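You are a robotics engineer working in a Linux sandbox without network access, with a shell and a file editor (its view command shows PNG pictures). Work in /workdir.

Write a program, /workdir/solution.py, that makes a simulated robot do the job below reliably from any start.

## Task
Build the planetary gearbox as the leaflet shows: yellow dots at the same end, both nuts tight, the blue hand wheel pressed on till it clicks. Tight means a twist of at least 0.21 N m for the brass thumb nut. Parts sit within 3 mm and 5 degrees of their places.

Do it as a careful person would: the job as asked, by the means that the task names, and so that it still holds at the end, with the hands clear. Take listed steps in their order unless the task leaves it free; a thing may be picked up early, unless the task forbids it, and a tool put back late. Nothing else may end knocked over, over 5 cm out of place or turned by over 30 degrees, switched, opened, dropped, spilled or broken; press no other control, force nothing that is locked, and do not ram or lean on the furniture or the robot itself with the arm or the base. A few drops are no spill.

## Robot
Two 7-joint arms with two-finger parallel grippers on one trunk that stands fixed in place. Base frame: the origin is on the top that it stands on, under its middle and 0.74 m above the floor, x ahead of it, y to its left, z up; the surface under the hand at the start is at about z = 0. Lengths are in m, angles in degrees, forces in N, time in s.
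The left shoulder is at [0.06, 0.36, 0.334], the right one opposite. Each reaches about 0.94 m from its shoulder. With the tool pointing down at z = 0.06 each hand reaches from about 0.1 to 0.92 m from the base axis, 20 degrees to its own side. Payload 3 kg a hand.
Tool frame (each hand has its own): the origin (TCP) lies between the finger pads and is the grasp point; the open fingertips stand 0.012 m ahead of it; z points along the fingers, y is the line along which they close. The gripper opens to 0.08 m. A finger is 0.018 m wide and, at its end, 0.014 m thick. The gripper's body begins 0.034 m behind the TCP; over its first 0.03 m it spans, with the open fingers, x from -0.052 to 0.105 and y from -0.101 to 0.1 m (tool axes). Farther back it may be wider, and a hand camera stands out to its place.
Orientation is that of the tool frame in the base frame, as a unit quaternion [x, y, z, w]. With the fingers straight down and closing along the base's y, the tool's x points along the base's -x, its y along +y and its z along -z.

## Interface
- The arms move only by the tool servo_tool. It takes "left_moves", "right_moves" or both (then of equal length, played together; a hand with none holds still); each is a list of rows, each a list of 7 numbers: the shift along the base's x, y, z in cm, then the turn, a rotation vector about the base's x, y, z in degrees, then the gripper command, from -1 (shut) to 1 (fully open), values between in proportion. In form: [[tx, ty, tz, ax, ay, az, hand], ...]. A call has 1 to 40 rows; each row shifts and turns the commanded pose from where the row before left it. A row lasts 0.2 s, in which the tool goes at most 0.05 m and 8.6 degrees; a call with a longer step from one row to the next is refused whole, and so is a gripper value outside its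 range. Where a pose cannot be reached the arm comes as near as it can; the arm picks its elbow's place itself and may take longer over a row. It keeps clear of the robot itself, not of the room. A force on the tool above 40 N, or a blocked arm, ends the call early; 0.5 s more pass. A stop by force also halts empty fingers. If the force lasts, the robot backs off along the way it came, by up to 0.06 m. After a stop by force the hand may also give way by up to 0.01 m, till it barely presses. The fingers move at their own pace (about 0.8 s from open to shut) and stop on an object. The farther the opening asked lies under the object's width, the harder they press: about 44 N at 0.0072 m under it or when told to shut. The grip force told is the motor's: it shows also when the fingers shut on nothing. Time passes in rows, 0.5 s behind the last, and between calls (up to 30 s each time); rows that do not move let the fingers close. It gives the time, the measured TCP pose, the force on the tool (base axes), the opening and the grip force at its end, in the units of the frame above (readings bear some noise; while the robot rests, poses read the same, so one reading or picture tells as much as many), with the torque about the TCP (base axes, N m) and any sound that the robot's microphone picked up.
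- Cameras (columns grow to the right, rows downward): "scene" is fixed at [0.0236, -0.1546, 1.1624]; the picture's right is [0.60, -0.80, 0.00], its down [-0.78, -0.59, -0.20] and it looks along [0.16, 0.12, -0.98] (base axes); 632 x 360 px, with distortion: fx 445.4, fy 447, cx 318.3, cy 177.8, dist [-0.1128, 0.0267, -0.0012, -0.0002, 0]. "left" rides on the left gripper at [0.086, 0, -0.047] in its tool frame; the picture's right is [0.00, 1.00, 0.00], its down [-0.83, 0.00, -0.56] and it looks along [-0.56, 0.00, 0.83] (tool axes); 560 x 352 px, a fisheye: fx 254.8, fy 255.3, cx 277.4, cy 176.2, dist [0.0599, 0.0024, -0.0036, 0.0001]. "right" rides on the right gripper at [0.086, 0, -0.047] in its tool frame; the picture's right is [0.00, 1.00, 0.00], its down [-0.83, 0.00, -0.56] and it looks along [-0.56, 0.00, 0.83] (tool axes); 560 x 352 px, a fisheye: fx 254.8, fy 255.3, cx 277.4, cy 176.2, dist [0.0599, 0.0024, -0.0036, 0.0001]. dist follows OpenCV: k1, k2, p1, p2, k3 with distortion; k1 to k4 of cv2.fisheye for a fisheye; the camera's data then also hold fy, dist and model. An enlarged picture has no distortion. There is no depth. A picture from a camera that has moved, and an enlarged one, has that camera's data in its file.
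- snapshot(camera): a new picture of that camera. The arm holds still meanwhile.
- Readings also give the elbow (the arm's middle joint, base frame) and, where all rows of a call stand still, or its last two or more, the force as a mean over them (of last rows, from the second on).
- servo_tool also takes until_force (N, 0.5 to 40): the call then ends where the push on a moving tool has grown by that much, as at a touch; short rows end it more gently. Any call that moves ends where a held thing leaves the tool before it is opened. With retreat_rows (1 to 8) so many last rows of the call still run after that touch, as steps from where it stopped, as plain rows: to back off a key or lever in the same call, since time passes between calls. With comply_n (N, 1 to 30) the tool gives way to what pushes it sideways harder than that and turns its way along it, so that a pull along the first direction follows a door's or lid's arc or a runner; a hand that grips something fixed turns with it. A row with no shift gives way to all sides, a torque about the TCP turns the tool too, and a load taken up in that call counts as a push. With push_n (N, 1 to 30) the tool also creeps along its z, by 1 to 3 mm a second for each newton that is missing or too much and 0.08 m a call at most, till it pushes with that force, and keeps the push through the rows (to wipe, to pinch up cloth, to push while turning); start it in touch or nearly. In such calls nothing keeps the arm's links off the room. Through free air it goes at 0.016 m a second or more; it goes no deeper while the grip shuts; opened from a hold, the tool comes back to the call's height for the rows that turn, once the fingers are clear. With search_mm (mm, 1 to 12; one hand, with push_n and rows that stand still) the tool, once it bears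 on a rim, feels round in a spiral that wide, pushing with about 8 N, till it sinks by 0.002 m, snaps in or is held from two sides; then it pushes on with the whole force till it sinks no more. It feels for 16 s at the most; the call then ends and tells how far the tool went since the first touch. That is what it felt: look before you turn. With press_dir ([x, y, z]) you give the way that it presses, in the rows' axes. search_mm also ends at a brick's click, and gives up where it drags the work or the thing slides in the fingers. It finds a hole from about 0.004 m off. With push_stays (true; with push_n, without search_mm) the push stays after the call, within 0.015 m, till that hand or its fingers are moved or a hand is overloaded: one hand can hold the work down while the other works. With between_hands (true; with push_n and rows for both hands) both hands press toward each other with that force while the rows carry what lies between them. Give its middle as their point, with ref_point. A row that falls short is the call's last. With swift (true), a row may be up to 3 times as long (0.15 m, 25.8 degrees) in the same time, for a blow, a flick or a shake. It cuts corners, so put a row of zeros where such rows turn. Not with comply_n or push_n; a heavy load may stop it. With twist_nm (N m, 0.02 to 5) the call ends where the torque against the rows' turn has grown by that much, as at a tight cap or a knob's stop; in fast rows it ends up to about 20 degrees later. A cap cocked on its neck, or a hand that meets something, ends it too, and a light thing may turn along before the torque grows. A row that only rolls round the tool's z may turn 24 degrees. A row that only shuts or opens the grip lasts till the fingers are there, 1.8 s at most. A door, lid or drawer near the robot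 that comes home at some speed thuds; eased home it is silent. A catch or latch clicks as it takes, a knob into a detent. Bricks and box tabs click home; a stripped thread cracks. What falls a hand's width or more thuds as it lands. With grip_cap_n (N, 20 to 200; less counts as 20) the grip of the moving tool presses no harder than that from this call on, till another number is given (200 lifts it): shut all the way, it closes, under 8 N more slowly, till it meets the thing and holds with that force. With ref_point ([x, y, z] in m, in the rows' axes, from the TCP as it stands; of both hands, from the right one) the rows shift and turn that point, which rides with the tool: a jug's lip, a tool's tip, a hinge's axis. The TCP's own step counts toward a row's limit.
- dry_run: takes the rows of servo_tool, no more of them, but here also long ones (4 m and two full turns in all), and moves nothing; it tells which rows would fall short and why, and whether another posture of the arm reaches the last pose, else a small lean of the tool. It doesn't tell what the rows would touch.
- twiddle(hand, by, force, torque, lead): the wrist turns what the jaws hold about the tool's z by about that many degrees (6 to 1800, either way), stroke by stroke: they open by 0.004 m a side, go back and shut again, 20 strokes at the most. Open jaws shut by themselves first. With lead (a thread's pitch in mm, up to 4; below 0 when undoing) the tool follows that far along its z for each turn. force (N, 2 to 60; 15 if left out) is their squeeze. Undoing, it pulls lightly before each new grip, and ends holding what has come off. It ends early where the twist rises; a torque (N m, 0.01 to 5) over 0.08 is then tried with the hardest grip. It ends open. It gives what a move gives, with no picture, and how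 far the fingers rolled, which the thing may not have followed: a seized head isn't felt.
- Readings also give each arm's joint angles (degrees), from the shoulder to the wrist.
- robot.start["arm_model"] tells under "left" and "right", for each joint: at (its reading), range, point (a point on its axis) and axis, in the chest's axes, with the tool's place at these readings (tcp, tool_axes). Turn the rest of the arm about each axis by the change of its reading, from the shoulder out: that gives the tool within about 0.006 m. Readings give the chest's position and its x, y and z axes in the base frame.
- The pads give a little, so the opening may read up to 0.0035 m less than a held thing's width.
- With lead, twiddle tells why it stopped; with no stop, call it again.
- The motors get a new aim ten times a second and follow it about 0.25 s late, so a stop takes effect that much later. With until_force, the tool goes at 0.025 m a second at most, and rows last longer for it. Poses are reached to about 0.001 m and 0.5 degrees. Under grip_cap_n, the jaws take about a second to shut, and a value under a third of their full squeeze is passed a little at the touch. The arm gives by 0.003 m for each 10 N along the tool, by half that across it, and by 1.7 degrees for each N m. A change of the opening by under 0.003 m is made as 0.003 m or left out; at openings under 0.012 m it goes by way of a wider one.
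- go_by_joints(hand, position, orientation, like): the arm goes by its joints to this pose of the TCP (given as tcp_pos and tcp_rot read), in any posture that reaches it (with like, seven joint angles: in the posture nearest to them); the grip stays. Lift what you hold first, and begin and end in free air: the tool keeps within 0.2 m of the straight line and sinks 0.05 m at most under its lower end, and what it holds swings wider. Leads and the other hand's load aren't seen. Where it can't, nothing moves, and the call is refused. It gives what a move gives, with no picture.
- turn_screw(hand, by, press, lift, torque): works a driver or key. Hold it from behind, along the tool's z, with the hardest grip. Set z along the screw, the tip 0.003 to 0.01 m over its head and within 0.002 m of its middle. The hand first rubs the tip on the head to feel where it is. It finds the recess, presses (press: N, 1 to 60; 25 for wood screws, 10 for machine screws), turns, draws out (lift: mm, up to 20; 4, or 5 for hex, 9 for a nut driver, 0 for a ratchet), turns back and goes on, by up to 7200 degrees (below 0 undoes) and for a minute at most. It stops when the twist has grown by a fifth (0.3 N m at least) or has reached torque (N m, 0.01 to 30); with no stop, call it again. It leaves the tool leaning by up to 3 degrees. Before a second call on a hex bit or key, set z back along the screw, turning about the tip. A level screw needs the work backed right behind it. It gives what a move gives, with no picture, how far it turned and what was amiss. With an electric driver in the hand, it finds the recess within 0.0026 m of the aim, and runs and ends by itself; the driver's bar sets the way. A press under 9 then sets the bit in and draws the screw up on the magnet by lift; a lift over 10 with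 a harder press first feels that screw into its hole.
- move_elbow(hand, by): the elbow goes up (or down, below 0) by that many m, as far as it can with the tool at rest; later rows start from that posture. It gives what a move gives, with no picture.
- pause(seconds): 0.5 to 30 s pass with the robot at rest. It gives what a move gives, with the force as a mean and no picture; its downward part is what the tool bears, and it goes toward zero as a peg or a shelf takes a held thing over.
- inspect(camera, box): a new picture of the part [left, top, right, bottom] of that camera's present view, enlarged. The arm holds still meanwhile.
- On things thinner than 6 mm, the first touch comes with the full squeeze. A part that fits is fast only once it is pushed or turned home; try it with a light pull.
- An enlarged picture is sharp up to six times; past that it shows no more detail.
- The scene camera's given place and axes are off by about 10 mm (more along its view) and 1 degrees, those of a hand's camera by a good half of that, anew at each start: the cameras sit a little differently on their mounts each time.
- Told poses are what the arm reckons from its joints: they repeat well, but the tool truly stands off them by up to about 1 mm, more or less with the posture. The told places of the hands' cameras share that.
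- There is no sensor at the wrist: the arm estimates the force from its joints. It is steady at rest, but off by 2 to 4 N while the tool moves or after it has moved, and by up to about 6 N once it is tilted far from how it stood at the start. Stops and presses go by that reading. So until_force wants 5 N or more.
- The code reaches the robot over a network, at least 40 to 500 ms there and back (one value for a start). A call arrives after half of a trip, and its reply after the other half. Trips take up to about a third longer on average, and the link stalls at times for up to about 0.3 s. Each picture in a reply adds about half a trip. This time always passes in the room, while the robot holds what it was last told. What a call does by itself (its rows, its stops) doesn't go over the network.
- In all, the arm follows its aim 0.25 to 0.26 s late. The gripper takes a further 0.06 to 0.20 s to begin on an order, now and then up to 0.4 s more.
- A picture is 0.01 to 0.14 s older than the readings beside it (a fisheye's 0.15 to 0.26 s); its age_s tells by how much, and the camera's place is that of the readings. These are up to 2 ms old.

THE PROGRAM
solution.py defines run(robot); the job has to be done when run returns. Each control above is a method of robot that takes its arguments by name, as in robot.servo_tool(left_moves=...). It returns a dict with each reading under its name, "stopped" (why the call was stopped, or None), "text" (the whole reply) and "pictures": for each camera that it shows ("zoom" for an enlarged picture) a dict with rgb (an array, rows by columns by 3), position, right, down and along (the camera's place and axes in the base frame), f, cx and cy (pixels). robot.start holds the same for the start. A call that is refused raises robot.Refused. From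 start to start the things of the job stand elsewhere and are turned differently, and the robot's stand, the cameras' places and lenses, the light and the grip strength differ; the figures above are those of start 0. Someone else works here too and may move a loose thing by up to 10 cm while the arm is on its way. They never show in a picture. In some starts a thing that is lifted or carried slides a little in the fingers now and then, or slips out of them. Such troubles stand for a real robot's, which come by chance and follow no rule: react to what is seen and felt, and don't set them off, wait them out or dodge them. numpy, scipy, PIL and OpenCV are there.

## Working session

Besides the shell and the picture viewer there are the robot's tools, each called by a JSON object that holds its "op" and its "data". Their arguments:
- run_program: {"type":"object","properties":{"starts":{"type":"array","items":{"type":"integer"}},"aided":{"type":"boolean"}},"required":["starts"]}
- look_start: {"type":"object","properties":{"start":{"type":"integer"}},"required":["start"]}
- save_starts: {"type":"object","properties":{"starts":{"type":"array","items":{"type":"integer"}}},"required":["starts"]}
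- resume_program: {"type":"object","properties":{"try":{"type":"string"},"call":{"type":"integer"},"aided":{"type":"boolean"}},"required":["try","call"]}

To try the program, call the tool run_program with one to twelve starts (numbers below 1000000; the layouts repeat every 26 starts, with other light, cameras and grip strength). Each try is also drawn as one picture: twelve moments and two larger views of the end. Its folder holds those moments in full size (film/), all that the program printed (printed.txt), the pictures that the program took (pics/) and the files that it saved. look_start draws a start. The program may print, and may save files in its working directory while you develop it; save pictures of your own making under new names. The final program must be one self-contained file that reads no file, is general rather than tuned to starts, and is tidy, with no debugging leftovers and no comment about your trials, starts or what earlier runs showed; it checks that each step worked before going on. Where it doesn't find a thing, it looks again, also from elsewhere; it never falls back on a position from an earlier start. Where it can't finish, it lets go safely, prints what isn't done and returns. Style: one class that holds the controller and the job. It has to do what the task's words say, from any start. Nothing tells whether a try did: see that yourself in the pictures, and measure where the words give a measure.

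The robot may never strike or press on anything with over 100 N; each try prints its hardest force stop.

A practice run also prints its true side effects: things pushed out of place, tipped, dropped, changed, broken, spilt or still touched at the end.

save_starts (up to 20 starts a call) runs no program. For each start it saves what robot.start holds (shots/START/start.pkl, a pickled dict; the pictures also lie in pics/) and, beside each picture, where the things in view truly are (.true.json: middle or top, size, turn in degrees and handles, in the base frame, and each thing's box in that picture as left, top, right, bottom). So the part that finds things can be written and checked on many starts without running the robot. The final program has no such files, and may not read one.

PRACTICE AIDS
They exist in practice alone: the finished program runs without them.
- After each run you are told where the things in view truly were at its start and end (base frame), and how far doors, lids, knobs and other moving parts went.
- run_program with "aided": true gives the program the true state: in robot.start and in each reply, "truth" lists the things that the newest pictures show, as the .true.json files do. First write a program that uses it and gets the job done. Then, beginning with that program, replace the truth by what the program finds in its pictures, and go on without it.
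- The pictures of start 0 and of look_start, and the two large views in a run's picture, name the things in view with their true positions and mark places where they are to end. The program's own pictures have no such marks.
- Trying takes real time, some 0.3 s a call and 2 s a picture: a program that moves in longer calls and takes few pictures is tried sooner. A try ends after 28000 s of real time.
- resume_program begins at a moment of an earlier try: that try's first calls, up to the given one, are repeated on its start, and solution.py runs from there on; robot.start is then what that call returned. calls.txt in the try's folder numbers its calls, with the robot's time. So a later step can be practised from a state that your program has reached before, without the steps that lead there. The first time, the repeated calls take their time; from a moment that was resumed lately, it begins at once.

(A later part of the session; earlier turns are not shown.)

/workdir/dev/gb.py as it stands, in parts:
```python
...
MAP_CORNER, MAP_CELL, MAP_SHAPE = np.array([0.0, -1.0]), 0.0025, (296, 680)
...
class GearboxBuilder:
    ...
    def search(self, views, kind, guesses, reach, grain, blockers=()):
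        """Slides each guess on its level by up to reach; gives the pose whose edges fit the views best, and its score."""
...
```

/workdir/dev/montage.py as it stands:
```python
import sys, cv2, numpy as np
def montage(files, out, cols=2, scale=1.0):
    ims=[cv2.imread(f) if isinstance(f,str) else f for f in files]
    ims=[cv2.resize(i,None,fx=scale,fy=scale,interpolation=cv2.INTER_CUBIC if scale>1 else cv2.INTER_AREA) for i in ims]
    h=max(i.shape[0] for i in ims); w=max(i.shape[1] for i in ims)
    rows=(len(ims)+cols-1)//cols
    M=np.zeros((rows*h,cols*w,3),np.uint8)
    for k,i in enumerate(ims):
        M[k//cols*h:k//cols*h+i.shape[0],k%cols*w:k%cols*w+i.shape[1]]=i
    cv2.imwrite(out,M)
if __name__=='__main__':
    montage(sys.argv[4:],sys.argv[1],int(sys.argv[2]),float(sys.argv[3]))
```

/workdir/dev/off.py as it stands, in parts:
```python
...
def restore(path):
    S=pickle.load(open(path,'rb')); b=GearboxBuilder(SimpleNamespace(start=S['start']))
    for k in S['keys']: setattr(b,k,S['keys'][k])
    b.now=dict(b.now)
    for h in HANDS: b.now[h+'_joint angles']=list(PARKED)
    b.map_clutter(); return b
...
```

```bash
cd /workdir; sed -n 1,135p src/d_survey.py; grep -h "examined" runs/057_start86/log.txt | cut -c1-150 | head -40
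```

```text
    # ------------------------------------------------------------ finding things

    def robot_in(self, view):
        """The pixels of a view that the robot itself may cover."""
        covered = np.zeros(view.rgb.shape[:2], np.uint8)
        own = np.c_[self.ball_centres(self.link_poses(view.hand, view.joints[view.hand]))[0], ARM_BALLS[:, 4]]
        balls = np.r_[self.robot_balls(view.hand, view.joints[self.other(view.hand)]), own[ARM_LINKS < 4]]
        shell = unit(lattice(*[(-1, -0.4, 0.4, 1)] * 3))
        fingers = np.r_[FINGER_POINTS + [0.004, 0, 0.004], FINGER_POINTS - [0.004, 0.004, 0], FINGER_POINTS + [0, 0.012, 0.004]]
        clouds = [ball[:3] + (ball[3] + 0.006) * shell for ball in balls]
        clouds += [carry(view.tool, (fingers + [0, view.opening / 2, 0]) * [1, side, 1]) for side in (-1, 1)]
        for cloud in clouds:
            cloud = cloud[carry(inverse(self.camera(view)), cloud)[:, 2] > 0.03]
            if len(cloud):
                cv2.fillConvexPoly(covered, cv2.convexHull(self.project(view, cloud).astype(np.int32)), 1)
        return covered > 0

    @staticmethod
    def map_cells(points):
        """Columns and rows of the map at some points."""
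        return (points[..., 1::-1] - MAP_CORNER[::-1]) / MAP_CELL

    def table_in(self, view):
        """The cells of the map that a view shows, and those of them that are bare table."""
        grey = np.log(cv2.GaussianBlur(view.rgb, (0, 0), 1.6).mean(2) + 10)
        red, _, blue = cv2.split(np.log(cv2.GaussianBlur(view.rgb, (0, 0), 2.5) + 6))
        plain = np.ones(grey.shape, bool)
        for channel, limit in ((grey, 0.007), (red - blue, 0.004)):
            slope = np.hypot(cv2.Sobel(channel, -1, 1, 0), cv2.Sobel(channel, -1, 0, 1)) / 8
            plain &= slope < limit + 2.5 * np.percentile(slope, 25)
        layers = np.dstack([~self.robot_in(view), ndimage.binary_erosion(plain), grey]).astype(np.float32)
        seen, plain, grey = cv2.split(self.sample(layers, self.project(view, MAP_POINTS)))
        seen = (seen > 0.9) & (length(MAP_POINTS[..., :2] - self.camera(view)[:2, 3]) < 0.55)
        labels, count = ndimage.label(ndimage.binary_opening(seen & (plain > 0.9)))
        trusted = labels[(self.bare & (MAP_X < 0.46) | MAP_MIDDLE) & (labels > 0)]
        if not len(trusted):
            return seen, labels < 0
        shades = ndimage.mean(grey, labels, np.arange(count + 1))
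        table = (np.bincount(trusted, minlength=count + 1) > 250) & (np.abs(shades - np.median(shades[trusted])) < 0.45)
        return seen, table[labels]

    def map_table(self, view):
        """Adds a view to the map, and sets the walls where the bare table is last seen."""
        seen, bare = self.table_in(view)
        self.seen |= seen
        self.bare |= bare
        front = MAP_X[:, 0] < 0.5
        shown, open_ = self.seen[front].sum(0), ndimage.binary_erosion(self.bare[front], np.ones((1, 7))).sum(0)
        ends = (MAP_Y[0] < -0.5) & ((shown < 40) | (open_ < 0.25 * shown))
        self.wall_y = min(MAP_Y[0, ends].max(), -0.52)
        self.wall_x = np.clip(MAP_X[self.bare.sum(1) > 20, 0].max(initial=0) + 0.012, 0.7, 0.73)
        return bare

    def spot(self, view, bare, kinds=KINDS):
        """Everything in a view that looks like a part, with a score each."""
        if bare.sum() < 1000:
            return []
        eye, level, cell = self.camera(view)[:3, 3], 0.018, 0.9 * MM
        table = MAP_POINTS[bare]
        corner = table[:, :2].min(0) - 0.02
        cells = ((table[:, :2].max(0) + 0.02 - corner) / cell).astype(int)
        slopes = self.slopes(self.from_above(view, level, corner, cell, cells), 0.9)
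        white, found = self.table_colour(view, bare), []
        for kind in kinds:
            part = PARTS[kind]
            z, _, radii = part.mark
            gain = (eye[2] - level) / (eye[2] - z * MM)
            radii = np.array(radii) * MM * gain / cell
            u, v = np.meshgrid(*[np.arange(-int(radii.max()) - 2, int(radii.max()) + 3)] * 2)
            rings = np.clip(1 - np.abs(np.hypot(u, v) - radii[:, None, None]), 0, 1)
            rings = (rings / rings.sum((1, 2), keepdims=True)).mean(0) / (u * u + v * v + 1e-9)
            scores = (cv2.filter2D(slopes[..., 0], -1, rings * (u * u - v * v))
                      + cv2.filter2D(slopes[..., 1], -1, rings * 2 * u * v))
            for peak in np.argwhere((scores > 0.55) & (scores == cv2.dilate(scores, np.ones((15, 15))))):
                mark = eye + (np.r_[corner + peak * cell, level] - eye) / gain
                if self.tint_misfit(view, mark, part.tints, white) > 1:
                    continue
                pose, score = upright(mark * [1, 1, 0]), scores[tuple(peak)]
                if part.radius > LARGE:
                    pose, score = self.fit_to_mark(view, kind, mark)
                if score > (0.78 if part.radius < LARGE else 0.7 if part.mark[1][0] else 0.5) and self.bare_share(bare, pose, part.radius) > 0.35:
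                    found.append(SimpleNamespace(kind=kind, pose=pose, score=score))
        return found

    def table_colour(self, view, bare):
        return np.median(self.sample(view.rgb, self.project(view, MAP_POINTS[bare][None, ::17]))[0], 0)

    def tint(self, view, centre, radius, white):
        """Redness, blueness and brightness of a level ring, against the table's colour."""
        ring = self.project(view, centre + radius * MM * heading(np.arange(0, 360, 15)))
        red, green, blue = (np.median(self.sample(view.rgb, ring[None])[0], 0) + 2) / (white + 2)
        total = red + green + blue
        return np.array([(red - green) / total, (blue - green) / total, np.log(total / 3)])

    def tint_misfit(self, view, centre, tints, white):
        """Under one where the rings round a point have the colours named."""
        return max(np.max(np.abs(self.tint(view, centre, radius, white) - TINTS[name][0]) / TINTS[name][1])
                   for radius, name in tints)

    def fit_to_mark(self, view, kind, mark):
        """The pose of a large part whose rim or yellow dot is known, and how well its edges fit."""
        z, offset, _ = PARTS[kind].mark
        yaws = np.arange(0, 360, 3.0 if offset[0] else 360.0)
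        pose = self.search([view], kind, upright(mark - turn('z', yaws) @ [*offset, z] * MM, yaws), 2.5 * MM, 1.2 * MM).pose
        fit = self.refine(view, kind, pose, (0.01, 0.01, 0.01, 0.1, 0.1, 5), width=2.5 * MM)
        centre = self.on_level(view, self.project(view, carry(fit.pose, np.array([[0, 0, z * MM]])))[0], z * MM)
        shown = len(self.visible_edges(view, kind, fit.pose)) / len(PARTS[kind].edges)
        return upright(centre * [1, 1, 0], yaw_of(fit.pose)), (fit.support + 0.15) * min(1, shown / 0.5)

    def bare_share(self, bare, pose, radius):
        """On what share of its sides a thing has bare table next to it."""
        around = pose[:3, 3] + (radius + np.array([0.01, 0.02, 0.03]))[:, None, None] * heading(np.arange(0, 360, 10))
        return self.sample(bare.astype(np.float32), self.map_cells(around)).max(0).mean()

    def overlap(self, a, b):
        """Whether two parts would stand in each other."""
        first, second = self.columns_of(a.kind, a.pose), self.columns_of(b.kind, b.pose)
        return (cdist(first[:, :2], second[:, :2]) - first[:, 2:3] - second[:, 2]).min() < -0.004

    def is_new(self, part):
        """Whether a part stands clear of all that is known."""
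        return not any(self.overlap(part, other) for other in [*self.loose, SimpleNamespace(kind='base', pose=self.base)])

    def take_stock(self, sightings):
        """Adds parts to the list of loose ones, the large and the clear ones first."""
        for part in sorted(sightings, key=lambda part: -part.score - (PARTS[part.kind].radius > LARGE)):
            if part.kind in self.missing() and self.is_new(part):
                self.loose.append(part)

    def forget(self, part):
        """Strikes a part off the list, and takes the table where it stood as bare."""
        before = self.explained(0.018)
        self.loose = [other for other in self.loose if other is not part]
        self.bare |= before & ~self.explained(0.018)

[446 790s 957r] examined ball bearing [ 521.27 -461.84   -0.  ] 3 (np.float64(0.17967422599916685), array([ 513.61, -456.92,   17.5 ]), np.float64(90.
[459 818s 982r] examined ball bearing [ 213.96 -562.99    0.  ] 3 (np.float64(0.21666497464403506), array([ 219.52, -569.26,   17.5 ]), np.float64(90.
[463 842s 1015r] examined ball bearing [ 637.35 -457.85    0.  ] 0 []
[463 842s 1015r] examined ball bearing [ 664.84 -460.32   -0.  ] 0 []
[463 842s 1015r] examined ball bearing [ 711.33 -464.4     0.  ] 0 []
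[475 892s 1091r] examined ball bearing [ 322.89 -220.11   14.  ] 3 (np.float64(0.15734213887096835), array([ 316.72, -210.04,   31.5 ]), np.float64(90
[484 910s 1107r] examined ball bearing [ 278.83 -211.51   14.  ] 3 (np.float64(0.26084019489377497), array([ 272.52, -209.66,   31.5 ]), np.float64(90
[493 932s 1125r] examined ball bearing [ 339.23 -205.33   -0.  ] 3 (np.float64(0.2231210469249039), array([ 341.13, -204.6 ,   17.5 ]), np.float64(90.
[502 952s 1140r] examined ball bearing [ 312.35 -207.23   -0.  ] 3 (np.float64(0.1876910260016704), array([ 315.  , -205.26,   17.5 ]), np.float64(90.
[515 1006s 1206r] examined ball bearing [376.7  202.76  -0.  ] 3 (np.float64(0.24900973935331797), array([367.85, 204.03,  17.5 ]), np.float64(90.0), 
[526 1029s 1225r] examined ball bearing [ 252.79 -243.96   -0.  ] 3 (np.float64(0.22688824136063965), array([ 262.1, -236.5,   17.5]), np.float64(90.0
[542 1074s 1276r] examined ball bearing [370.85 324.26   0.  ] 3 (np.float64(0.2859928067924836), array([379.31, 328.12,  17.5 ]), np.float64(90.0), n
[551 1093s 1293r] examined ball bearing [368.36 348.12  -0.  ] 3 (np.float64(0.28526942644383313), array([379.81, 348.92,  17.5 ]), np.float64(90.0), 
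[560 1110s 1309r] examined ball bearing [301.47 269.38  -0.  ] 3 (np.float64(0.3917258007467348), array([302.52, 260.57,  17.5 ]), np.float64(90.0), n
[569 1128s 1325r] examined ball bearing [332.54 297.69  -0.  ] 3 (np.float64(0.3736304140008345), array([328.82, 295.58,  17.5 ]), np.float64(90.0), n
[580 1162s 1368r] examined ball bearing [149.31 311.85  -0.  ] 2 (np.float64(0.11572972596196116), array([140.03, 309.08,  17.5 ]), np.float64(90.0), 
[582 1170s 1372r] examined ball bearing [ 13.5  261.78  -0.  ] 0 []
[594 1200s 1401r] examined ball bearing [ 248.81 -464.54   -0.  ] 3 (np.float64(0.15256657396267895), array([ 246.52, -457.95,   17.5 ]), np.float64(9
[603 1218s 1418r] examined ball bearing [ 348.27 -455.99    0.  ] 3 (np.float64(0.06523757452142437), array([ 343.8 , -448.99,   17.5 ]), np.float64(9
[608 1245s 1450r] examined ball bearing [ 73.5  441.78  -0.  ] 0 []
[617 1261s 1463r] examined ball bearing [346.44 267.24  -0.  ] 3 (np.float64(0.2694796698863966), array([340.15, 268.21,  17.5 ]), np.float64(90.0), n
[618 1266s 1466r] examined ball bearing [103.23 423.51  -0.  ] 0 []
[618 1266s 1466r] examined ball bearing [ 73.65 278.39   0.  ] 0 []
[632 1313s 1527r] examined ball bearing [ 579.22 -459.12   -0.  ] 3 (np.float64(0.15799336780960382), array([ 576.77, -450.6 ,   17.5 ]), np.float64(9
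[635 1321s 1532r] examined ball bearing [600.93 -23.21  -0.  ] 0 []
[647 1338s 1546r] examined ball bearing [583.81  52.16   0.  ] 3 (np.float64(0.0042337406253488965), array([577.98,  59.81,  17.5 ]), np.float64(90.0)
[661 1388s 1599r] examined ball bearing [ 374.94 -228.87   -0.  ] 3 (np.float64(0.2742269597761177), array([ 374.19, -225.56,   17.5 ]), np.float64(90
[674 1409s 1614r] examined ball bearing [548.77 -13.01   0.  ] 3 (np.float64(0.3235593195276318), array([554.71, -23.76,  17.5 ]), np.float64(90.0), n
[683 1424s 1625r] examined ball bearing [518.73 -17.68  -0.  ] 3 (np.float64(0.40472783647008664), array([523.68, -26.59,  17.5 ]), np.float64(90.0), 
[684 1429s 1627r] examined ball bearing [719.41  75.23  -0.  ] 0 []
[693 1440s 1636r] examined ball bearing [600.54  11.73  -0.  ] 3 (np.float64(0.06743384188448308), array([600.73,   0.6 ,   5.5 ]), np.float64(0.0), n
[707 1495s 1697r] examined ball bearing [ 294.98 -401.47   -0.  ] 3 (np.float64(0.33204287894596346), array([ 303.01, -398.14,   17.5 ]), np.float64(9
[708 1501s 1699r] examined ball bearing [ 604.41 -454.6    -0.  ] 0 []
[720 1535s 1730r] examined ball bearing [276.   309.12   0.  ] 3 (np.float64(0.5102780114217733), array([267.86, 307.1 ,  17.5 ]), np.float64(90.0), n
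[731 1577s 1767r] examined ball bearing [ 79.65 438.84  -0.  ] 0 []
[740 1593s 1779r] examined ball bearing [300.01 265.78  -0.  ] 3 (np.float64(0.3979774149006263), array([293.62, 259.71,  17.5 ]), np.float64(90.0), n
[749 1612s 1792r] examined ball bearing [354.22 262.31   0.  ] 3 (np.float64(0.2953108806918897), array([345.89, 267.59,  17.5 ]), np.float64(90.0), n
[750 1616s 1795r] examined ball bearing [ 96.96 415.74  -0.  ] 0 []
[762 1665s 1850r] examined ball bearing [357.39 194.39   0.  ] 3 (np.float64(0.3768962575345651), array([352.04, 191.68,  17.5 ]), np.float64(90.0), n
[763 1670s 1855r] examined ball bearing [-11.14 262.42   0.  ] 0 []
```

```bash
cd /workdir; sed -n 135,330p src/d_survey.py; cat dev/off.py; ls runs/057_start86/*.pkl | grep -v view
```

```text
    def missing(self):
        """The kinds of part of which some are neither built in nor seen on the table."""
        known = ['base'] + [part.kind for part in self.loose] + [kind for kind, _ in self.fitted]
        return [kind for kind, part in PARTS.items() if known.count(kind) < part.count]

    def explained(self, margin):
        """The cells of the map at or near a known part or the robot's feet."""
        feet = [(*arm.shoulder[:2], 0.11, 0, 0) for arm in self.arms.values()] + [(0, 0, 0.09, 0, 0)]
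        cells = np.zeros(MAP_SHAPE, np.uint8)
        for x, y, radius, _, _ in np.r_[self.columns(), feet]:
            row, column = np.round(([x, y] - MAP_CORNER) / MAP_CELL).astype(int).tolist()
            cv2.circle(cells, (column, row), int((radius + margin) / MAP_CELL), 1, -1)
        return cells > 0

    def map_clutter(self):
        """Distances to the other things on the bench: low ones in front, and leaflets that lean back."""
        taken = ndimage.binary_opening(~self.bare & ~self.explained(0.018) & (MAP_X > 0.12), iterations=3)
        labels = ndimage.label(taken)[0]
        taken = (taken & (np.bincount(labels.ravel()) > 1500)[labels])[::2, ::2]
        cell = 2 * MAP_CELL
        heights = np.minimum(0.065, 2.5 * cell * ndimage.distance_transform_edt(taken))
        for row in range(int(0.46 / cell), len(taken)):
            before = ndimage.maximum_filter1d(heights[row - 1], 1 if row % 3 else 3)
            heights[row] = taken[row] * np.minimum(before + LEAFLET_SLOPE * cell, 0.28)
        heights[int(0.46 / cell):] -= 0.015
        self.clutter = ndimage.distance_transform_edt(heights[..., None] <= cell * np.arange(81) + 0.001, cell)

    # ------------------------------------------------------------ looking round

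    def viewpoints(self, hand, point, distance, leans):
        """Free tool poses from which the camera faces a point, the steepest first."""
        lean, yaw = lattice(leans, sorted(np.arange(-180, 180, 20), key=abs)).T
        poses = pointing_down([0, 0, 0], yaw, lean)
        poses = shifted(poses, point - carry(poses @ self.arms[hand].mount, np.array([[0, 0.1 * -distance, distance]]))[:, 0])
        return poses[np.minimum(*self.hand_gap(hand, poses, 0.08, self.columns())) > 0.03]

    def go_to_one(self, hand, poses, among):
        """Goes to whichever of the first few reachable poses suits the arm best."""
        options = []
        for pose in poses:
            found = self.posture(hand, [pose])
            if found and self.travel_gap(hand, found[1])[0] > 0.02:
                options.append((found[0] + 0.02 * len(options), found[1]))
            if len(options) >= among:
                break
        for _, joints in sorted(options, key=lambda option: option[0])[:3]:
            if self.travel(hand, joints):
                return not self.servo(hand, self.still(hand, 1))
        return False

    def views_from(self, hand, poses, centre, radius):
        """Hands out views of a ball of space one by one, each from the tool pose most unlike those before."""
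        novelty = np.full(len(poses), 9.0)
        while self.go_to_one(hand, poses[np.argsort(-novelty, kind='stable')[:np.sum(novelty > 0.1)]], 3):
            view = self.look(hand, centre, radius)
            novelty = np.minimum(novelty, length((poses - view.tool)[:, :3, :3].reshape(-1, 9)))
            yield view

    def wide_view(self, hands, place, shuffled=False):
        """A view of the table round a place, by the first hand that gets there, or None."""
        point = np.array([*place[:2], 0.0])
        for hand, distance in [(hand, distance) for distance in (0.37, 0.28) for hand in hands]:
            self.park(self.other(hand))
            self.arms[hand].opening = 0.0 if self.arms[hand].load else 0.08
            poses = self.viewpoints(hand, point, distance, (34, 20, 6, -8))
            if self.go_to_one(hand, self.random.permutation(poses) if shuffled else poses, 3 if shuffled else 12):
                return self.look(hand, point, 0.61 * distance)
        return None

    @staticmethod
    def hands_for(place):
        return HANDS if place[1] > -0.05 else HANDS[::-1]

    def doubtful_places(self):
        """Places worth another look: things not made out, then table not seen, then anywhere."""
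        inside = (MAP_Y > self.wall_y + 0.03) & (MAP_Y < 0.5) & (MAP_X > 0.04) & (MAP_X < self.wall_x - 0.04)
        unknown = ndimage.binary_opening(~self.bare & ~self.explained(0.018) & inside, iterations=3)
        labels, count = ndimage.label(unknown)
        sizes = np.bincount(labels.ravel())
        places = [MAP_POINTS[labels == k].mean(0) for k in range(1, count + 1) if sizes[k] < 6000]
        unseen = ndimage.distance_transform_edt(unknown & ~self.seen)
        while unseen.max() > 6:
            places.append(MAP_POINTS[np.unravel_index(unseen.argmax(), MAP_SHAPE)])
            unseen[length(MAP_POINTS - places[-1]) < 0.15] = 0
        return places + list(self.random.permutation(lattice((0.2, 0.45), np.arange(self.wall_y + 0.15, 0.4, 0.2), [0])))

    def look_again(self, enough, first=()):
        """Takes further views of the table, and hands them out one by one, till there is enough."""
        visited = []
        while not enough() and len(visited) < 16:
            fresh = [place for place in [*first, *self.doubtful_places()]
                     if all(length(place - old) > 0.06 for old in visited)]
            if not fresh:
                return
            visited.append(fresh[0])
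            view = self.wide_view(self.hands_for(fresh[0]), fresh[0], shuffled=len(visited) > 1)
            if view:
                yield view

    def look_round(self, part):
        """Takes another view of the table round a part, to know better how much room there is."""
        view = self.wide_view(self.hands_for(part.pose[:3, 3]), part.pose[:3, 3], shuffled=True)
        if view:
            self.map_table(view)
            self.map_clutter()

    def look_over_table(self):
        """Takes wide views with both cameras, as they are told to sit."""
        for hand in HANDS:
            for place in SURVEY[hand]:
                view = self.wide_view([hand], place) if place[1] > self.wall_y - 0.03 else None
                if view:
                    self.views.append(view)
                    self.map_table(view)

    def find_base(self, near=()):
        """Finds the base in the wide views or, when it has been moved, in new ones near its old place."""
        sightings = [base for view in ([] if near else self.views)
                     for base in self.spot(view, self.table_in(view)[1], ['base'])]
        for view in self.look_again(lambda: sightings, near):
            self.views.append(view)
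            sightings += self.spot(view, self.map_table(view), ['base'])
        if not sightings:
            raise Stuck('the base was not found')
        self.base = max(sightings, key=lambda base: base.score).pose
        self.note('base found', self.base[:3, 3] * 1000, yaw_of(self.base))

    def find_parts(self):
        """Reads the views again with the measured cameras, and looks further for what they lack."""
        self.seen[:], self.bare[:] = False, False
        self.take_stock([part for view in self.views for part in self.spot(view, self.map_table(view))])
        for view in self.look_again(lambda: not self.missing()):
            self.take_stock(self.spot(view, self.map_table(view), self.missing()))
        self.map_clutter()

    def shot(self, view, pose, widths):
        """The base's pose in a camera's axes, fitted from a guess."""
        for width in widths:
            fit = self.refine(view, 'base', pose, (0.02, 0.02, 0.02, 3, 3, 5), width=width)
            pose = fit.pose
        spread = inverse(fit.weight + np.eye(6)) + np.diag([0.0004] * 3 + [0.002] * 3) ** 2
        return SimpleNamespace(view=view, base=inverse(self.camera(view)) @ pose, support=fit.support,
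                               weight=np.linalg.cholesky(inverse(spread)).T)

    def shots_of_base(self, hand):
        """Shots of the base from unlike tool poses."""
        centre = self.base[:3, 3] + [0, 0, 0.02]
        self.park(self.other(hand))
        shots = []
        for view in islice(self.views_from(hand, self.viewpoints(hand, centre, 0.25, (0, 28, -14)), centre, 0.125), 8):
            pose = self.search([view], 'base', self.base @ upright([0, 0, 0], np.arange(-6, 7, 1.5)), 0.035, 1.5 * MM).pose
            shot = self.shot(view, pose, (6 * MM, 2 * MM))
            if shot.support > 0.5:
                shots.append(shot)
            if len(shots) == 5:
                break
        return shots

    def agree(self, hand, shots):
        """Sets the camera's mount and the base's pose that suit some shots best, and tells how far each is off."""
        arm, base = self.arms[hand], self.base

        def misses(x):
            mount = nudged(arm.told_mount, x[:6])
            return np.concatenate([x / [0.01, 0.01, 0.01, 0.02, 0.02, 0.02, 0.05, 0.05, 0.0001, 0.001, 0.001, 0.2]]
                                  + [shot.weight @ difference(shot.view.tool @ mount @ shot.base, nudged(base, x[6:]))
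                                     for shot in shots])

        fit = least_squares(misses, np.zeros(12), x_scale=0.001, loss='soft_l1')
        arm.mount, self.base = nudged(arm.told_mount, fit.x[:6]), on_table(nudged(base, fit.x[6:]))
        off = np.abs(fit.fun[12:]).reshape(-1, 6).max(1)
        self.note('calib', hand, (fit.x[:6] * 1000).round(1), np.array([shot.support for shot in shots]), off.round(1))
        return off

    def settle(self, hand, shots):
        """Fits each shot again from what all of them say, and tells whether enough of them agree."""
        for _ in range(2):
            self.agree(hand, shots)
            shots = [self.shot(shot.view, self.base, (1.5 * MM,)) for shot in shots]
        while len(shots) > 3:
            off = self.agree(hand, shots)
            if off.max() < 4:
                return True
            shots.pop(off.argmax())
        return False

    def calibrate(self, hand):
        """Measures how a camera sits on its hand, from views of the base."""
        for attempt in range(4):
            shots = self.shots_of_base(hand)
            if len(shots) > 3 and self.settle(hand, shots):
                return
            self.arms[hand].mount = self.arms[hand].told_mount
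            self.find_base([self.base[:3, 3]])
        raise Stuck(f'the {hand} camera could not be measured')
import sys,pickle,time,copy,json,glob; sys.path.insert(0,'/workdir/dev')
from gb import *
from montage import montage
def load(path):
    start,views=pickle.load(open(path,'rb'))[:2]
    for v in views: v.rgb=v.rgb.astype(np.float32)
    return GearboxBuilder(SimpleNamespace(start=start)),views
def bgr(v): return np.ascontiguousarray(np.clip(v.rgb,0,255).astype(np.uint8)[...,::-1])
def draw(b,v,im,kind,pose,col=(0,255,0),k=1,blockers=()):
    for p in b.project(v,carry(pose,b.visible_edges(v,kind,pose,blockers)[:,:3])):
        p=((p+.5)*k-.5).round().astype(int)
        if 0<=p[0]<im.shape[1] and 0<=p[1]<im.shape[0]: im[p[1],p[0]]=col
def truth(s):
    out=[]
    for f in glob.glob(f'/workdir/shots/{s%26}/pics/*.true.json'):
        J=json.load(open(f)); J=J['things'] if isinstance(J,dict) else J
        for t in J:
            k=t['name'].replace('gearbox base','base'); p=t.get('centre')
            if p and not any(k==a and np.hypot(p[0]-q[0],p[1]-q[1])<.002 for a,q,_ in out): out.append((k,np.array(p),t))
    return out
np.set_printoptions(precision=2,suppress=True,linewidth=200)
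def restore(path):
    S=pickle.load(open(path,'rb')); b=GearboxBuilder(SimpleNamespace(start=S['start']))
    for k in S['keys']: setattr(b,k,S['keys'][k])
    b.now=dict(b.now)
    for h in HANDS: b.now[h+'_joint angles']=list(PARKED)
    b.map_clutter(); return b
def showmap(b):
    H=(b.clutter<=0).sum(2)*5.0
    im=cv2.resize(np.dstack([H*0,H*.8,np.clip(H*4,0,255)]).astype(np.uint8),MAP_SHAPE[::-1],interpolation=0)
    im[b.bare]=np.maximum(im[b.bare],90); im[b.explained(0),0]=255; im[~b.seen,0]=120
    return np.ascontiguousarray(im[::-1,::-1])
def getview(b,run,n):
    d=pickle.load(open(f'/workdir/runs/{run}/view{n:03d}.pkl','rb')); v=SimpleNamespace(**d); v.slopes={}
    if v.rgb is not None: v.rgb=v.rgb.astype(np.float32); return v
    vs=sorted(glob.glob(f'/workdir/runs/{run}/view*.pkl')); fs=sorted(glob.glob(f'/workdir/runs/{run}/pics/*_zoom.png'))[-len(vs):]
    v.rgb=cv2.imread(fs[vs.index(f'/workdir/runs/{run}/view{n:03d}.pkl')])[...,::-1].astype(np.float32); return v
def over(b,v,items,k=2,crop=None,gain=None):
    im=cv2.resize(np.ascontiguousarray(np.clip(v.rgb*(gain or min(2.5,200/np.percentile(v.rgb,97))),0,255).astype(np.uint8)[...,::-1]),None,fx=k,fy=k,interpolation=cv2.INTER_CUBIC)
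    for kind,pose,col in items:
        for q in b.project(v,carry(pose,b.visible_edges(v,kind,pose)[:,:3])): cv2.circle(im,tuple((((q+.5)*k-.5)*16).round().astype(int).tolist()),14,col,-1,cv2.LINE_AA,4)
    return im if crop is None else im[crop[1]*k:crop[3]*k,crop[0]*k:crop[2]*k]
U=np.array([1000,1000,1000,57.3,57.3,57.3])
def gaps(b,hand,q,oq=None):
    q=np.array(q,float); L=b.link_poses(hand,q); c=b.ball_centres(L)[0]; r=ARM_BALLS[:,4]
    rb=b.robot_balls(hand,oq); nm=len(MAST_BALLS); na=len(ARM_BALLS)+4; nf=len(FOOT_BALLS)
    pts=carry(L[:,7],b.hand_points(.04))[0]; P=np.r_[c[ARM_LINKS>1],pts]; R=np.r_[r[ARM_LINKS>1],np.zeros(len(pts))]; K=np.r_[ARM_LINKS[ARM_LINKS>1],np.full(len(pts),8)]
    Dm=cdist(P,rb[:,:3])-rb[:,3]-R[:,None]; out={}
    pole=np.arange(nm)[(MAST_BALLS[:,2]!=.105)]
    for n,idx in (('pole',pole),('plate',np.arange(nm)[MAST_BALLS[:,2]==.105]),('other',np.arange(nm,nm+na)),('lfoot',np.arange(nm+na,nm+na+nf)),('rfoot',np.arange(nm+na+nf,nm+na+2*nf))):
        d=Dm[:,idx].min(1); out[n]=(int(d.min()*1000),int(K[d.argmin()]))
    inner=ARM_LINKS<2; d=(cdist(P[K>3],c[inner])-r[inner]-R[K>3,None]).min(1); out['own']=(int(d.min()*1000),int(K[K>3][d.argmin()]))
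    fore=(ARM_LINKS==4)|(ARM_LINKS==3); d=(cdist(P[K>6],c[fore])-r[fore]-R[K>6,None]).min(1); out['fore']=int(d.min()*1000)
    out['low']=int((P[:,2]-R)[K<7].min()*1000)
    return L[0,7,:3,3].round(3),out
runs/057_start86/s0.pkl
runs/057_start86/s1.pkl
runs/057_start86/s10.pkl
runs/057_start86/s11.pkl
runs/057_start86/s12.pkl
runs/057_start86/s13.pkl
runs/057_start86/s14.pkl
runs/057_start86/s15.pkl
runs/057_start86/s2.pkl
runs/057_start86/s3.pkl
runs/057_start86/s4.pkl
runs/057_start86/s5.pkl
runs/057_start86/s6.pkl
runs/057_start86/s7.pkl
runs/057_start86/s8.pkl
runs/057_start86/s9.pkl
```

```bash
cd /workdir; grep -n "clutter" src/*.py | cut -c1-200; OMP_NUM_THREADS=1 python3 - <<'EOF'
import sys,re; sys.path.insert(0,'/workdir/dev')
from off import *
b=restore('runs/057_start86/s15.pkl')
for l in open('runs/057_start86/log.txt'):
    m=re.search(r'examined.*float64\(([\d.]+)\), array\(\[\s*([-\d.]+)\s*,\s*([-\d.]+)',l)
    if m and float(m[1])>.33:
        p=np.array([float(m[2]),float(m[3])])/1000; c=((p-MAP_CORNER)/MAP_CELL).astype(int)
        print(m[1][:4],p,b.bare[c[0],c[1]],b.clutter[c[0]//2,c[1]//2,:4]*1000, b.bare[c[0]-8:c[0]+9,c[1]-8:c[1]+9].mean())
print(MAP_CELL,MAP_SHAPE,MAP_CORNER)
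EOF
```

```text
src/b_motion.py:17:        self.clutter = None  # distances to whatever is neither table nor a part
src/b_motion.py:206:        """Least gap between the walls or the clutter on the table and each row of points."""
src/b_motion.py:209:        if self.clutter is None:
src/b_motion.py:213:            near = ndimage.map_coordinates(self.clutter, cells, order=1, mode='nearest').reshape(z.shape)
src/d_survey.py:150:    def map_clutter(self):
src/d_survey.py:161:        self.clutter = ndimage.distance_transform_edt(heights[..., None] <= cell * np.arange(81) + 0.001, cell)
src/d_survey.py:240:            self.map_clutter()
src/d_survey.py:269:        self.map_clutter()
0.39 [0.3  0.26] False [0. 0. 0. 0.] 0.5259515570934256
0.37 [0.33 0.3 ] False [0. 0. 0. 0.] 0.27335640138408307
0.40 [ 0.52 -0.03] False [0. 0. 0. 0.] 0.14186851211072665
0.33 [ 0.3 -0.4] False [195.   195.06 195.26 195.58] 0.1522491349480969
0.51 [0.27 0.31] False [0. 0. 0. 0.] 0.4671280276816609
0.39 [0.29 0.26] False [0. 0. 0. 5.] 0.5224913494809689
0.37 [0.35 0.19] False [0. 0. 0. 0.] 0.5051903114186851
0.33 [ 0.27 -0.3 ] False [230.05 230.11 230.27 230.54] 0.09688581314878893
0.33 [0.27 0.36] False [0. 0. 0. 0.] 0.4913494809688581
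0.33 [0.26 0.41] False [0. 0. 0. 0.] 0.370242214532872
0.0025 (296, 680) [ 0. -1.]
```

```bash
cd /workdir; sed -n 140,406p src/b_motion.py
```

```text
    @staticmethod
    def columns_of(kind, pose):
        """The upright columns that hold a part at a pose."""
        columns, slant = PARTS[kind].columns, length(pose[:2, 2])
        half = (columns[:, 4] - columns[:, 3]) / 2
        middles = carry(pose, np.c_[columns[:, :2], columns[:, 3] + half])
        rise = half * abs(pose[2, 2]) + columns[:, 2] * slant
        return np.c_[middles[:, :2], np.hypot(columns[:, 2], half * slant), middles[:, 2] - rise, middles[:, 2] + rise]

    def columns(self, without=None):
        """The columns of all known parts."""
        things = [(part.kind, part.pose) for part in self.loose if part is not without]
        if self.base is not None:
            things += [('base', self.base)] + [(kind, self.base @ seat) for kind, seat in self.fitted]
        return np.concatenate([np.empty((0, 5))] + [self.columns_of(*thing) for thing in things])

    def ball_centres(self, poses):
        links = poses[:, ARM_LINKS]
        return np.einsum('nkij,kj->nki', links[..., :3, :3], ARM_BALLS[:, 1:4]) + links[..., :3, 3]

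    def robot_balls(self, hand, other_joints=None):
        """Balls that cover what this hand's arm must keep off: mast, feet and the other arm."""
        other = self.other(hand)
        poses = self.link_poses(other, self.joints(other) if other_joints is None else other_joints)
        gripper = carry(poses[0, 7], np.array([[0, -0.06, -0.03], [0, 0, -0.03], [0, 0.06, -0.03], [0.07, 0, -0.06]]))
        feet = [FOOT_BALLS + [*self.arms[side].shoulder[:2], 0, 0] for side in HANDS]
        return np.concatenate([MAST_BALLS, np.c_[self.ball_centres(poses)[0], ARM_BALLS[:, 4]],
                               np.c_[gripper, np.full(4, 0.055)], *feet])

    @staticmethod
    def ball_gap(points, radii, balls):
        """Least gap between balls and each row of points."""
        flat = points.reshape(-1, 3)
        reach = balls[:, 3:] + np.max(radii) + 0.06
        balls = balls[((balls[:, :3] > flat.min(0) - reach) & (balls[:, :3] < flat.max(0) + reach)).all(1)]
        if not len(balls):
            return np.full(len(points), 0.06)
        return ((cdist(flat, balls[:, :3]) - balls[:, 3]).min(1).reshape(points.shape[:2]) - radii).min(1)

    @staticmethod
    def column_gap(points, radii, columns):
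        """Least gap between columns, taken as reaching down to the table, and each row of points."""
        flat = points.reshape(-1, 3)
        reach = np.max(radii) + 0.06
        low, high = flat.min(0) - reach, flat.max(0) + reach
        columns = columns[((columns[:, :2] + columns[:, 2:3] > low[:2]) & (columns[:, :2] - columns[:, 2:3] < high[:2])).all(1)
                          & (columns[:, 4] > low[2])]
        if not len(columns):
            return np.full(len(points), 0.06)
        beside, above = cdist(flat[:, :2], columns[:, :2]) - columns[:, 2], flat[:, 2:] - columns[:, 4]
        gap = np.where((beside > 0) & (above > 0), np.hypot(beside, above), np.maximum(beside, above))
        return (gap.min(1).reshape(points.shape[:2]) - radii).min(1)

    def foot_gap(self, points, radii):
        """Least gap between each row of points and the room that the robot keeps round the feet of its arms."""
        return self.column_gap(points, radii, np.array([[*arm.shoulder[:2], self.foot_room, 0, 0.155]
                                                        for arm in self.arms.values()]))

    def robot_gap(self, hand, points, radii, other_joints=None):
        """Least gap between each row of points and the rest of the robot, less the room that it keeps round itself."""
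        balls = self.robot_balls(hand, other_joints)
        balls[len(MAST_BALLS):, 3] += 0.01
        return np.minimum(self.ball_gap(points, radii, balls), self.foot_gap(points, radii))

    def room_gap(self, points, radii):
        """Least gap between the walls or the clutter on the table and each row of points."""
        x, y, z = np.moveaxis(points, -1, 0)
        gap = np.minimum(np.minimum(self.wall_x - x, x + 0.45), y - self.wall_y)
        if self.clutter is None:
            near = np.minimum(z - 0.12, np.maximum((z - LEAFLET_SLOPE * (x - 0.485)) / 2, z - 0.3))
        else:
            cells = (points.reshape(-1, 3) - [*MAP_CORNER, 0]).T / (2 * MAP_CELL)
            near = ndimage.map_coordinates(self.clutter, cells, order=1, mode='nearest').reshape(z.shape)
            near += np.maximum(np.maximum(z - 0.4, -x), 0)
        return (np.minimum(gap, near) - radii).min(1)

    def hand_gap(self, hand, poses, opening, columns, other_joints=None):
        """Gaps of the gripper at some poses: to the parts, and to the room and the robot."""
        points = carry(poses, self.hand_points(opening))
        table = points[:, :len(BODY_POINTS), 2].min(1)
        robot = self.robot_gap(hand, points, 0, other_joints)
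        return np.minimum(self.column_gap(points, 0, columns), table), np.minimum(self.room_gap(points, 0), robot)

    def arm_gap(self, hand, joints, other_joints=None):
        """Gap of the arm's links to the room, the parts and the rest of the robot."""
        centres, radii = self.ball_centres(self.link_poses(hand, joints)), ARM_BALLS[:, 4]
        moving, outer, inner = ARM_LINKS > 1, ARM_LINKS > 3, ARM_LINKS < 2
        own = length(centres[:, outer, None] - centres[:, None, inner]) - radii[outer, None] - radii[inner]
        return np.min([self.room_gap(centres[:, moving], radii[moving]), own.min((1, 2)) - 0.018,
                       self.robot_gap(hand, centres[:, moving], radii[moving], other_joints),
                       3 * self.column_gap(centres[:, outer], radii[outer], self.columns()) + 0.006,
                       (centres[..., 2] - radii).min(1) - 0.02], 0)

    def travel_gap(self, hand, joints):
        """Gap of the whole arm and its load in free air."""
        arm = self.arms[hand]
        tools = self.link_poses(hand, joints)[:, 7]
        points = self.hand_points(arm.opening)[::3]
        if arm.load:
            columns = PARTS[arm.load.kind].columns
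            rim = columns[:, None, :3] * [1, 1, 0] + columns[:, None, 2:3] * heading(np.arange(0, 360, 30))
            points = np.r_[points, carry(arm.load.pose, rim.reshape(-1, 3))]
        points = carry(tools, points)
        return np.min([self.arm_gap(hand, joints), self.room_gap(points, 0), points[..., 2].min(1) - 0.05,
                       self.robot_gap(hand, points, 0),
                       self.column_gap(points, 0, self.columns())], 0)

    # ------------------------------------------------------------ planning

    def posture(self, hand, poses, other_joints=None):
        """The best (cost, joints) at the first pose from which the arm can follow the others, or None."""
        first = trail = cost = None
        for pose in poses:
            joints = self.solutions(hand, pose)
            joints = joints[self.usable(hand, joints)]
            if len(joints):
                gap = self.arm_gap(hand, joints, other_joints)
                joints, gap = joints[gap > 0.008], gap[gap > 0.008]
            if not len(joints):
                return None
            strain = (np.clip(1 - self.limit_room(hand, joints) / 20, 0, 1) ** 2
                      + 2 * np.clip(1 - gap / 0.04, 0, 1) ** 2 + np.clip(1 - joints[:, 3] / 70, 0, 1)
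                      + 3 * np.clip(1 - self.agility(hand, joints) / 0.1, 0, 1) ** 2 + 4 * (np.abs(joints[:, 4]) > 110))
            if first is None:
                first, trail = joints, joints
                cost = (strain + length(joints[:, [0, 2, 4]] * [0.3, 1, 1]) / 150
                        + length(joints - self.joints(hand)) / 500)
                continue
            steps = cdist(trail, joints)
            nearest, fits = steps.argmin(1), steps.min(1) < 40
            if not fits.any():
                return None
            first, trail, cost = first[fits], joints[nearest][fits], (cost + strain[nearest] / len(poses))[fits]
        return cost.min(), first[cost.argmin()]

    def way_is_free(self, hand, a, b):
        count = int(np.abs(b - a).max() / 2.5) + 3
        gap = self.travel_gap(hand, np.linspace(a, b, count))
        tips = self.link_poses(hand, np.linspace(a, b, count))[:, 7, :3, 3]
        straight = length(np.cross(tips - tips[0], unit(tips[-1] - tips[0]))).max() < 0.17
        wanted = np.minimum(0.02, np.minimum(gap[0] + 0.15 * length(tips - tips[0]),
                                             gap[-1] + 0.15 * length(tips - tips[-1])) - 0.004)
        return (gap > wanted).all() and straight and tips[:, 2].min() > tips[[0, -1], 2].min() - 0.04

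    def route(self, hand, goal, direct=True):
        """Postures that lead to the goal through free air, or None."""
        start = self.joints(hand)
        if direct and self.way_is_free(hand, start, goal):
            return [goal]
        from_start, to_goal = [[start]], [[goal]]
        for attempt in range(160):
            spread = min(attempt / 60, 1.0)
            ends = [side[self.random.integers(len(side))][-1] for side in (from_start, to_goal)]
            share = 0.5 + spread * self.random.uniform(-0.5, 0.5)
            via = ends[0] + share * (ends[1] - ends[0]) + spread * self.random.normal(0, 20, 7) * (attempt % 2)
            if not attempt % 2:
                tips = self.link_poses(hand, [*ends, via])[:, 7]
                place = tips[0, :3, 3] + share * (tips[1, :3, 3] - tips[0, :3, 3]) + spread * self.random.normal(0, 0.08, 3)
                place[2] = tips[:2, 2, 3].min() + 0.02 + 0.3 * spread * self.random.random()
                options = self.solutions(hand, frame(place, tips[2, :3, :3]))
                if not len(options):
                    continue
                via = options[length(options - via).argmin()]
            if self.limit_room(hand, via) < 3 or not self.usable(hand, via)[0] or self.travel_gap(hand, via)[0] < 0.02:
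                continue
            links = []
            for side in (from_start, to_goal):
                nearest = sorted(side, key=lambda way: length(way[-1] - via) + 60 * len(way))[:2]
                way = next((way for way in nearest if self.way_is_free(hand, way[-1], via)), None)
                if way:
                    links.append(way + [via])
                    side.append(links[-1])
            if len(links) == 2:
                return links[0][1:] + links[1][-2::-1]
        return None

    # ------------------------------------------------------------ moving

    def take_reply(self, hand, reply):
        """Keeps a move's readings, and tells why it was stopped, if it was."""
        self.now = reply
        if reply['stopped']:
            self.arms[hand].aim = self.tool(hand)
        return reply['stopped']

    def go_by_route(self, hand, goal):
        """Takes the arm by its joints to a posture, and tells whether it got there."""
        for attempt in range(3):
            route = self.route(hand, goal, direct=attempt == 0)
            if route is None:
                break
            try:
                for joints in route:
                    pose = self.link_poses(hand, joints)[0, 7]
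                    reply = self.robot.go_by_joints(
                        hand=hand, position=pose[:3, 3].tolist(), like=joints.tolist(),
                        orientation=Rotation.from_matrix(pose[:3, :3]).as_quat().tolist())
                    self.arms[hand].aim = pose
                    if self.take_reply(hand, reply):
                        self.refused.append((hand, joints))
                        return False
                return True
            except self.robot.Refused:
                self.refused.append((hand, joints))
        return False

    def travel(self, hand, goal):
        """Takes the arm through free air to a posture, and tells whether it got there.

        Close to the foot of an arm, the last of the way goes straight down.
        """
        if np.abs(goal - self.joints(hand)).max() < 0.5:
            return True
        pose, points = self.link_poses(hand, goal)[0, 7], self.hand_points(0.08)
        above, rise = goal, 0.0
        while self.foot_gap(carry(raised(pose, rise)[None], points), 0)[0] < 0.012:
            rise += 0.02
            above = self.follow(hand, above, raised(pose, rise))
        there = self.limit_room(hand, above) > 1 and self.go_by_route(hand, above)
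        if there and rise:
            there = self.can_reach(hand, pose) and not self.move(hand, pose, 0.1, rest=1)
        if not there:
            self.refused.append((hand, goal))
        return there

    def can_reach(self, hand, pose):
        """Asks the robot whether the tool can go straight to a pose; if not, keeps farther from a foot near it."""
        if 'fall short' not in self.robot.dry_run(**{hand + '_moves': self.rows(hand, pose, 0.1)})['text']:
            return True
        self.refused.append((hand, self.joints(hand)))
        gap = self.foot_gap(carry(pose[None], self.hand_points(self.arms[hand].opening)), 0)[0]
        self.note('cannot reach', gap * 1000, self.foot_room * 1000)
        if gap + self.foot_room < FOOT_ROOM[1] + 2 * MM:
            self.foot_room += max(gap - MM, MM)
        return False

    def start_afresh(self):
        """Forgets which postures did not work, and tries other grips."""
        self.refused, self.foot_room, self.known_seats = [], FOOT_ROOM[0], {}
        self.first_yaw = (self.first_yaw + 3.8) % 10

    def rows(self, hand, pose, speed=0.15):
        """Rows that take the commanded pose straight to another."""
        arm = self.arms[hand]
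        shift = pose[:3, 3] - arm.aim[:3, 3]
        twist = Rotation.from_matrix(pose[:3, :3] @ arm.aim[:3, :3].T).as_rotvec(degrees=True)
        count = int(np.clip(np.ceil(max(length(shift) / (0.2 * speed), length(twist) / 8)), 1, 36))
        return [[*(100 * shift / count).tolist(), *(twist / count).tolist(), arm.opening / 0.04 - 1]] * count

    def still(self, hand, count):
        return [[0] * 6 + [self.arms[hand].opening / 0.04 - 1]] * count

    def servo(self, hand, rows, **options):
        """Plays rows, and tells why they were stopped, if they were."""
        arm = self.arms[hand]
        for row in rows:
            arm.aim = frame(arm.aim[:3, 3] + np.array(row[:3]) / 100,
                            Rotation.from_rotvec(row[3:6], degrees=True).as_matrix() @ arm.aim[:3, :3])
        return self.take_reply(hand, self.robot.servo_tool(**{hand + '_moves': rows}, **options))

    def move(self, hand, pose, speed=0.15, rest=0, **options):
        return self.servo(hand, self.rows(hand, pose, speed) + self.still(hand, rest), **options)

    def park(self, hand):
        return np.abs(self.joints(hand) - PARKED).max() < 8 or self.travel(hand, PARKED)
```

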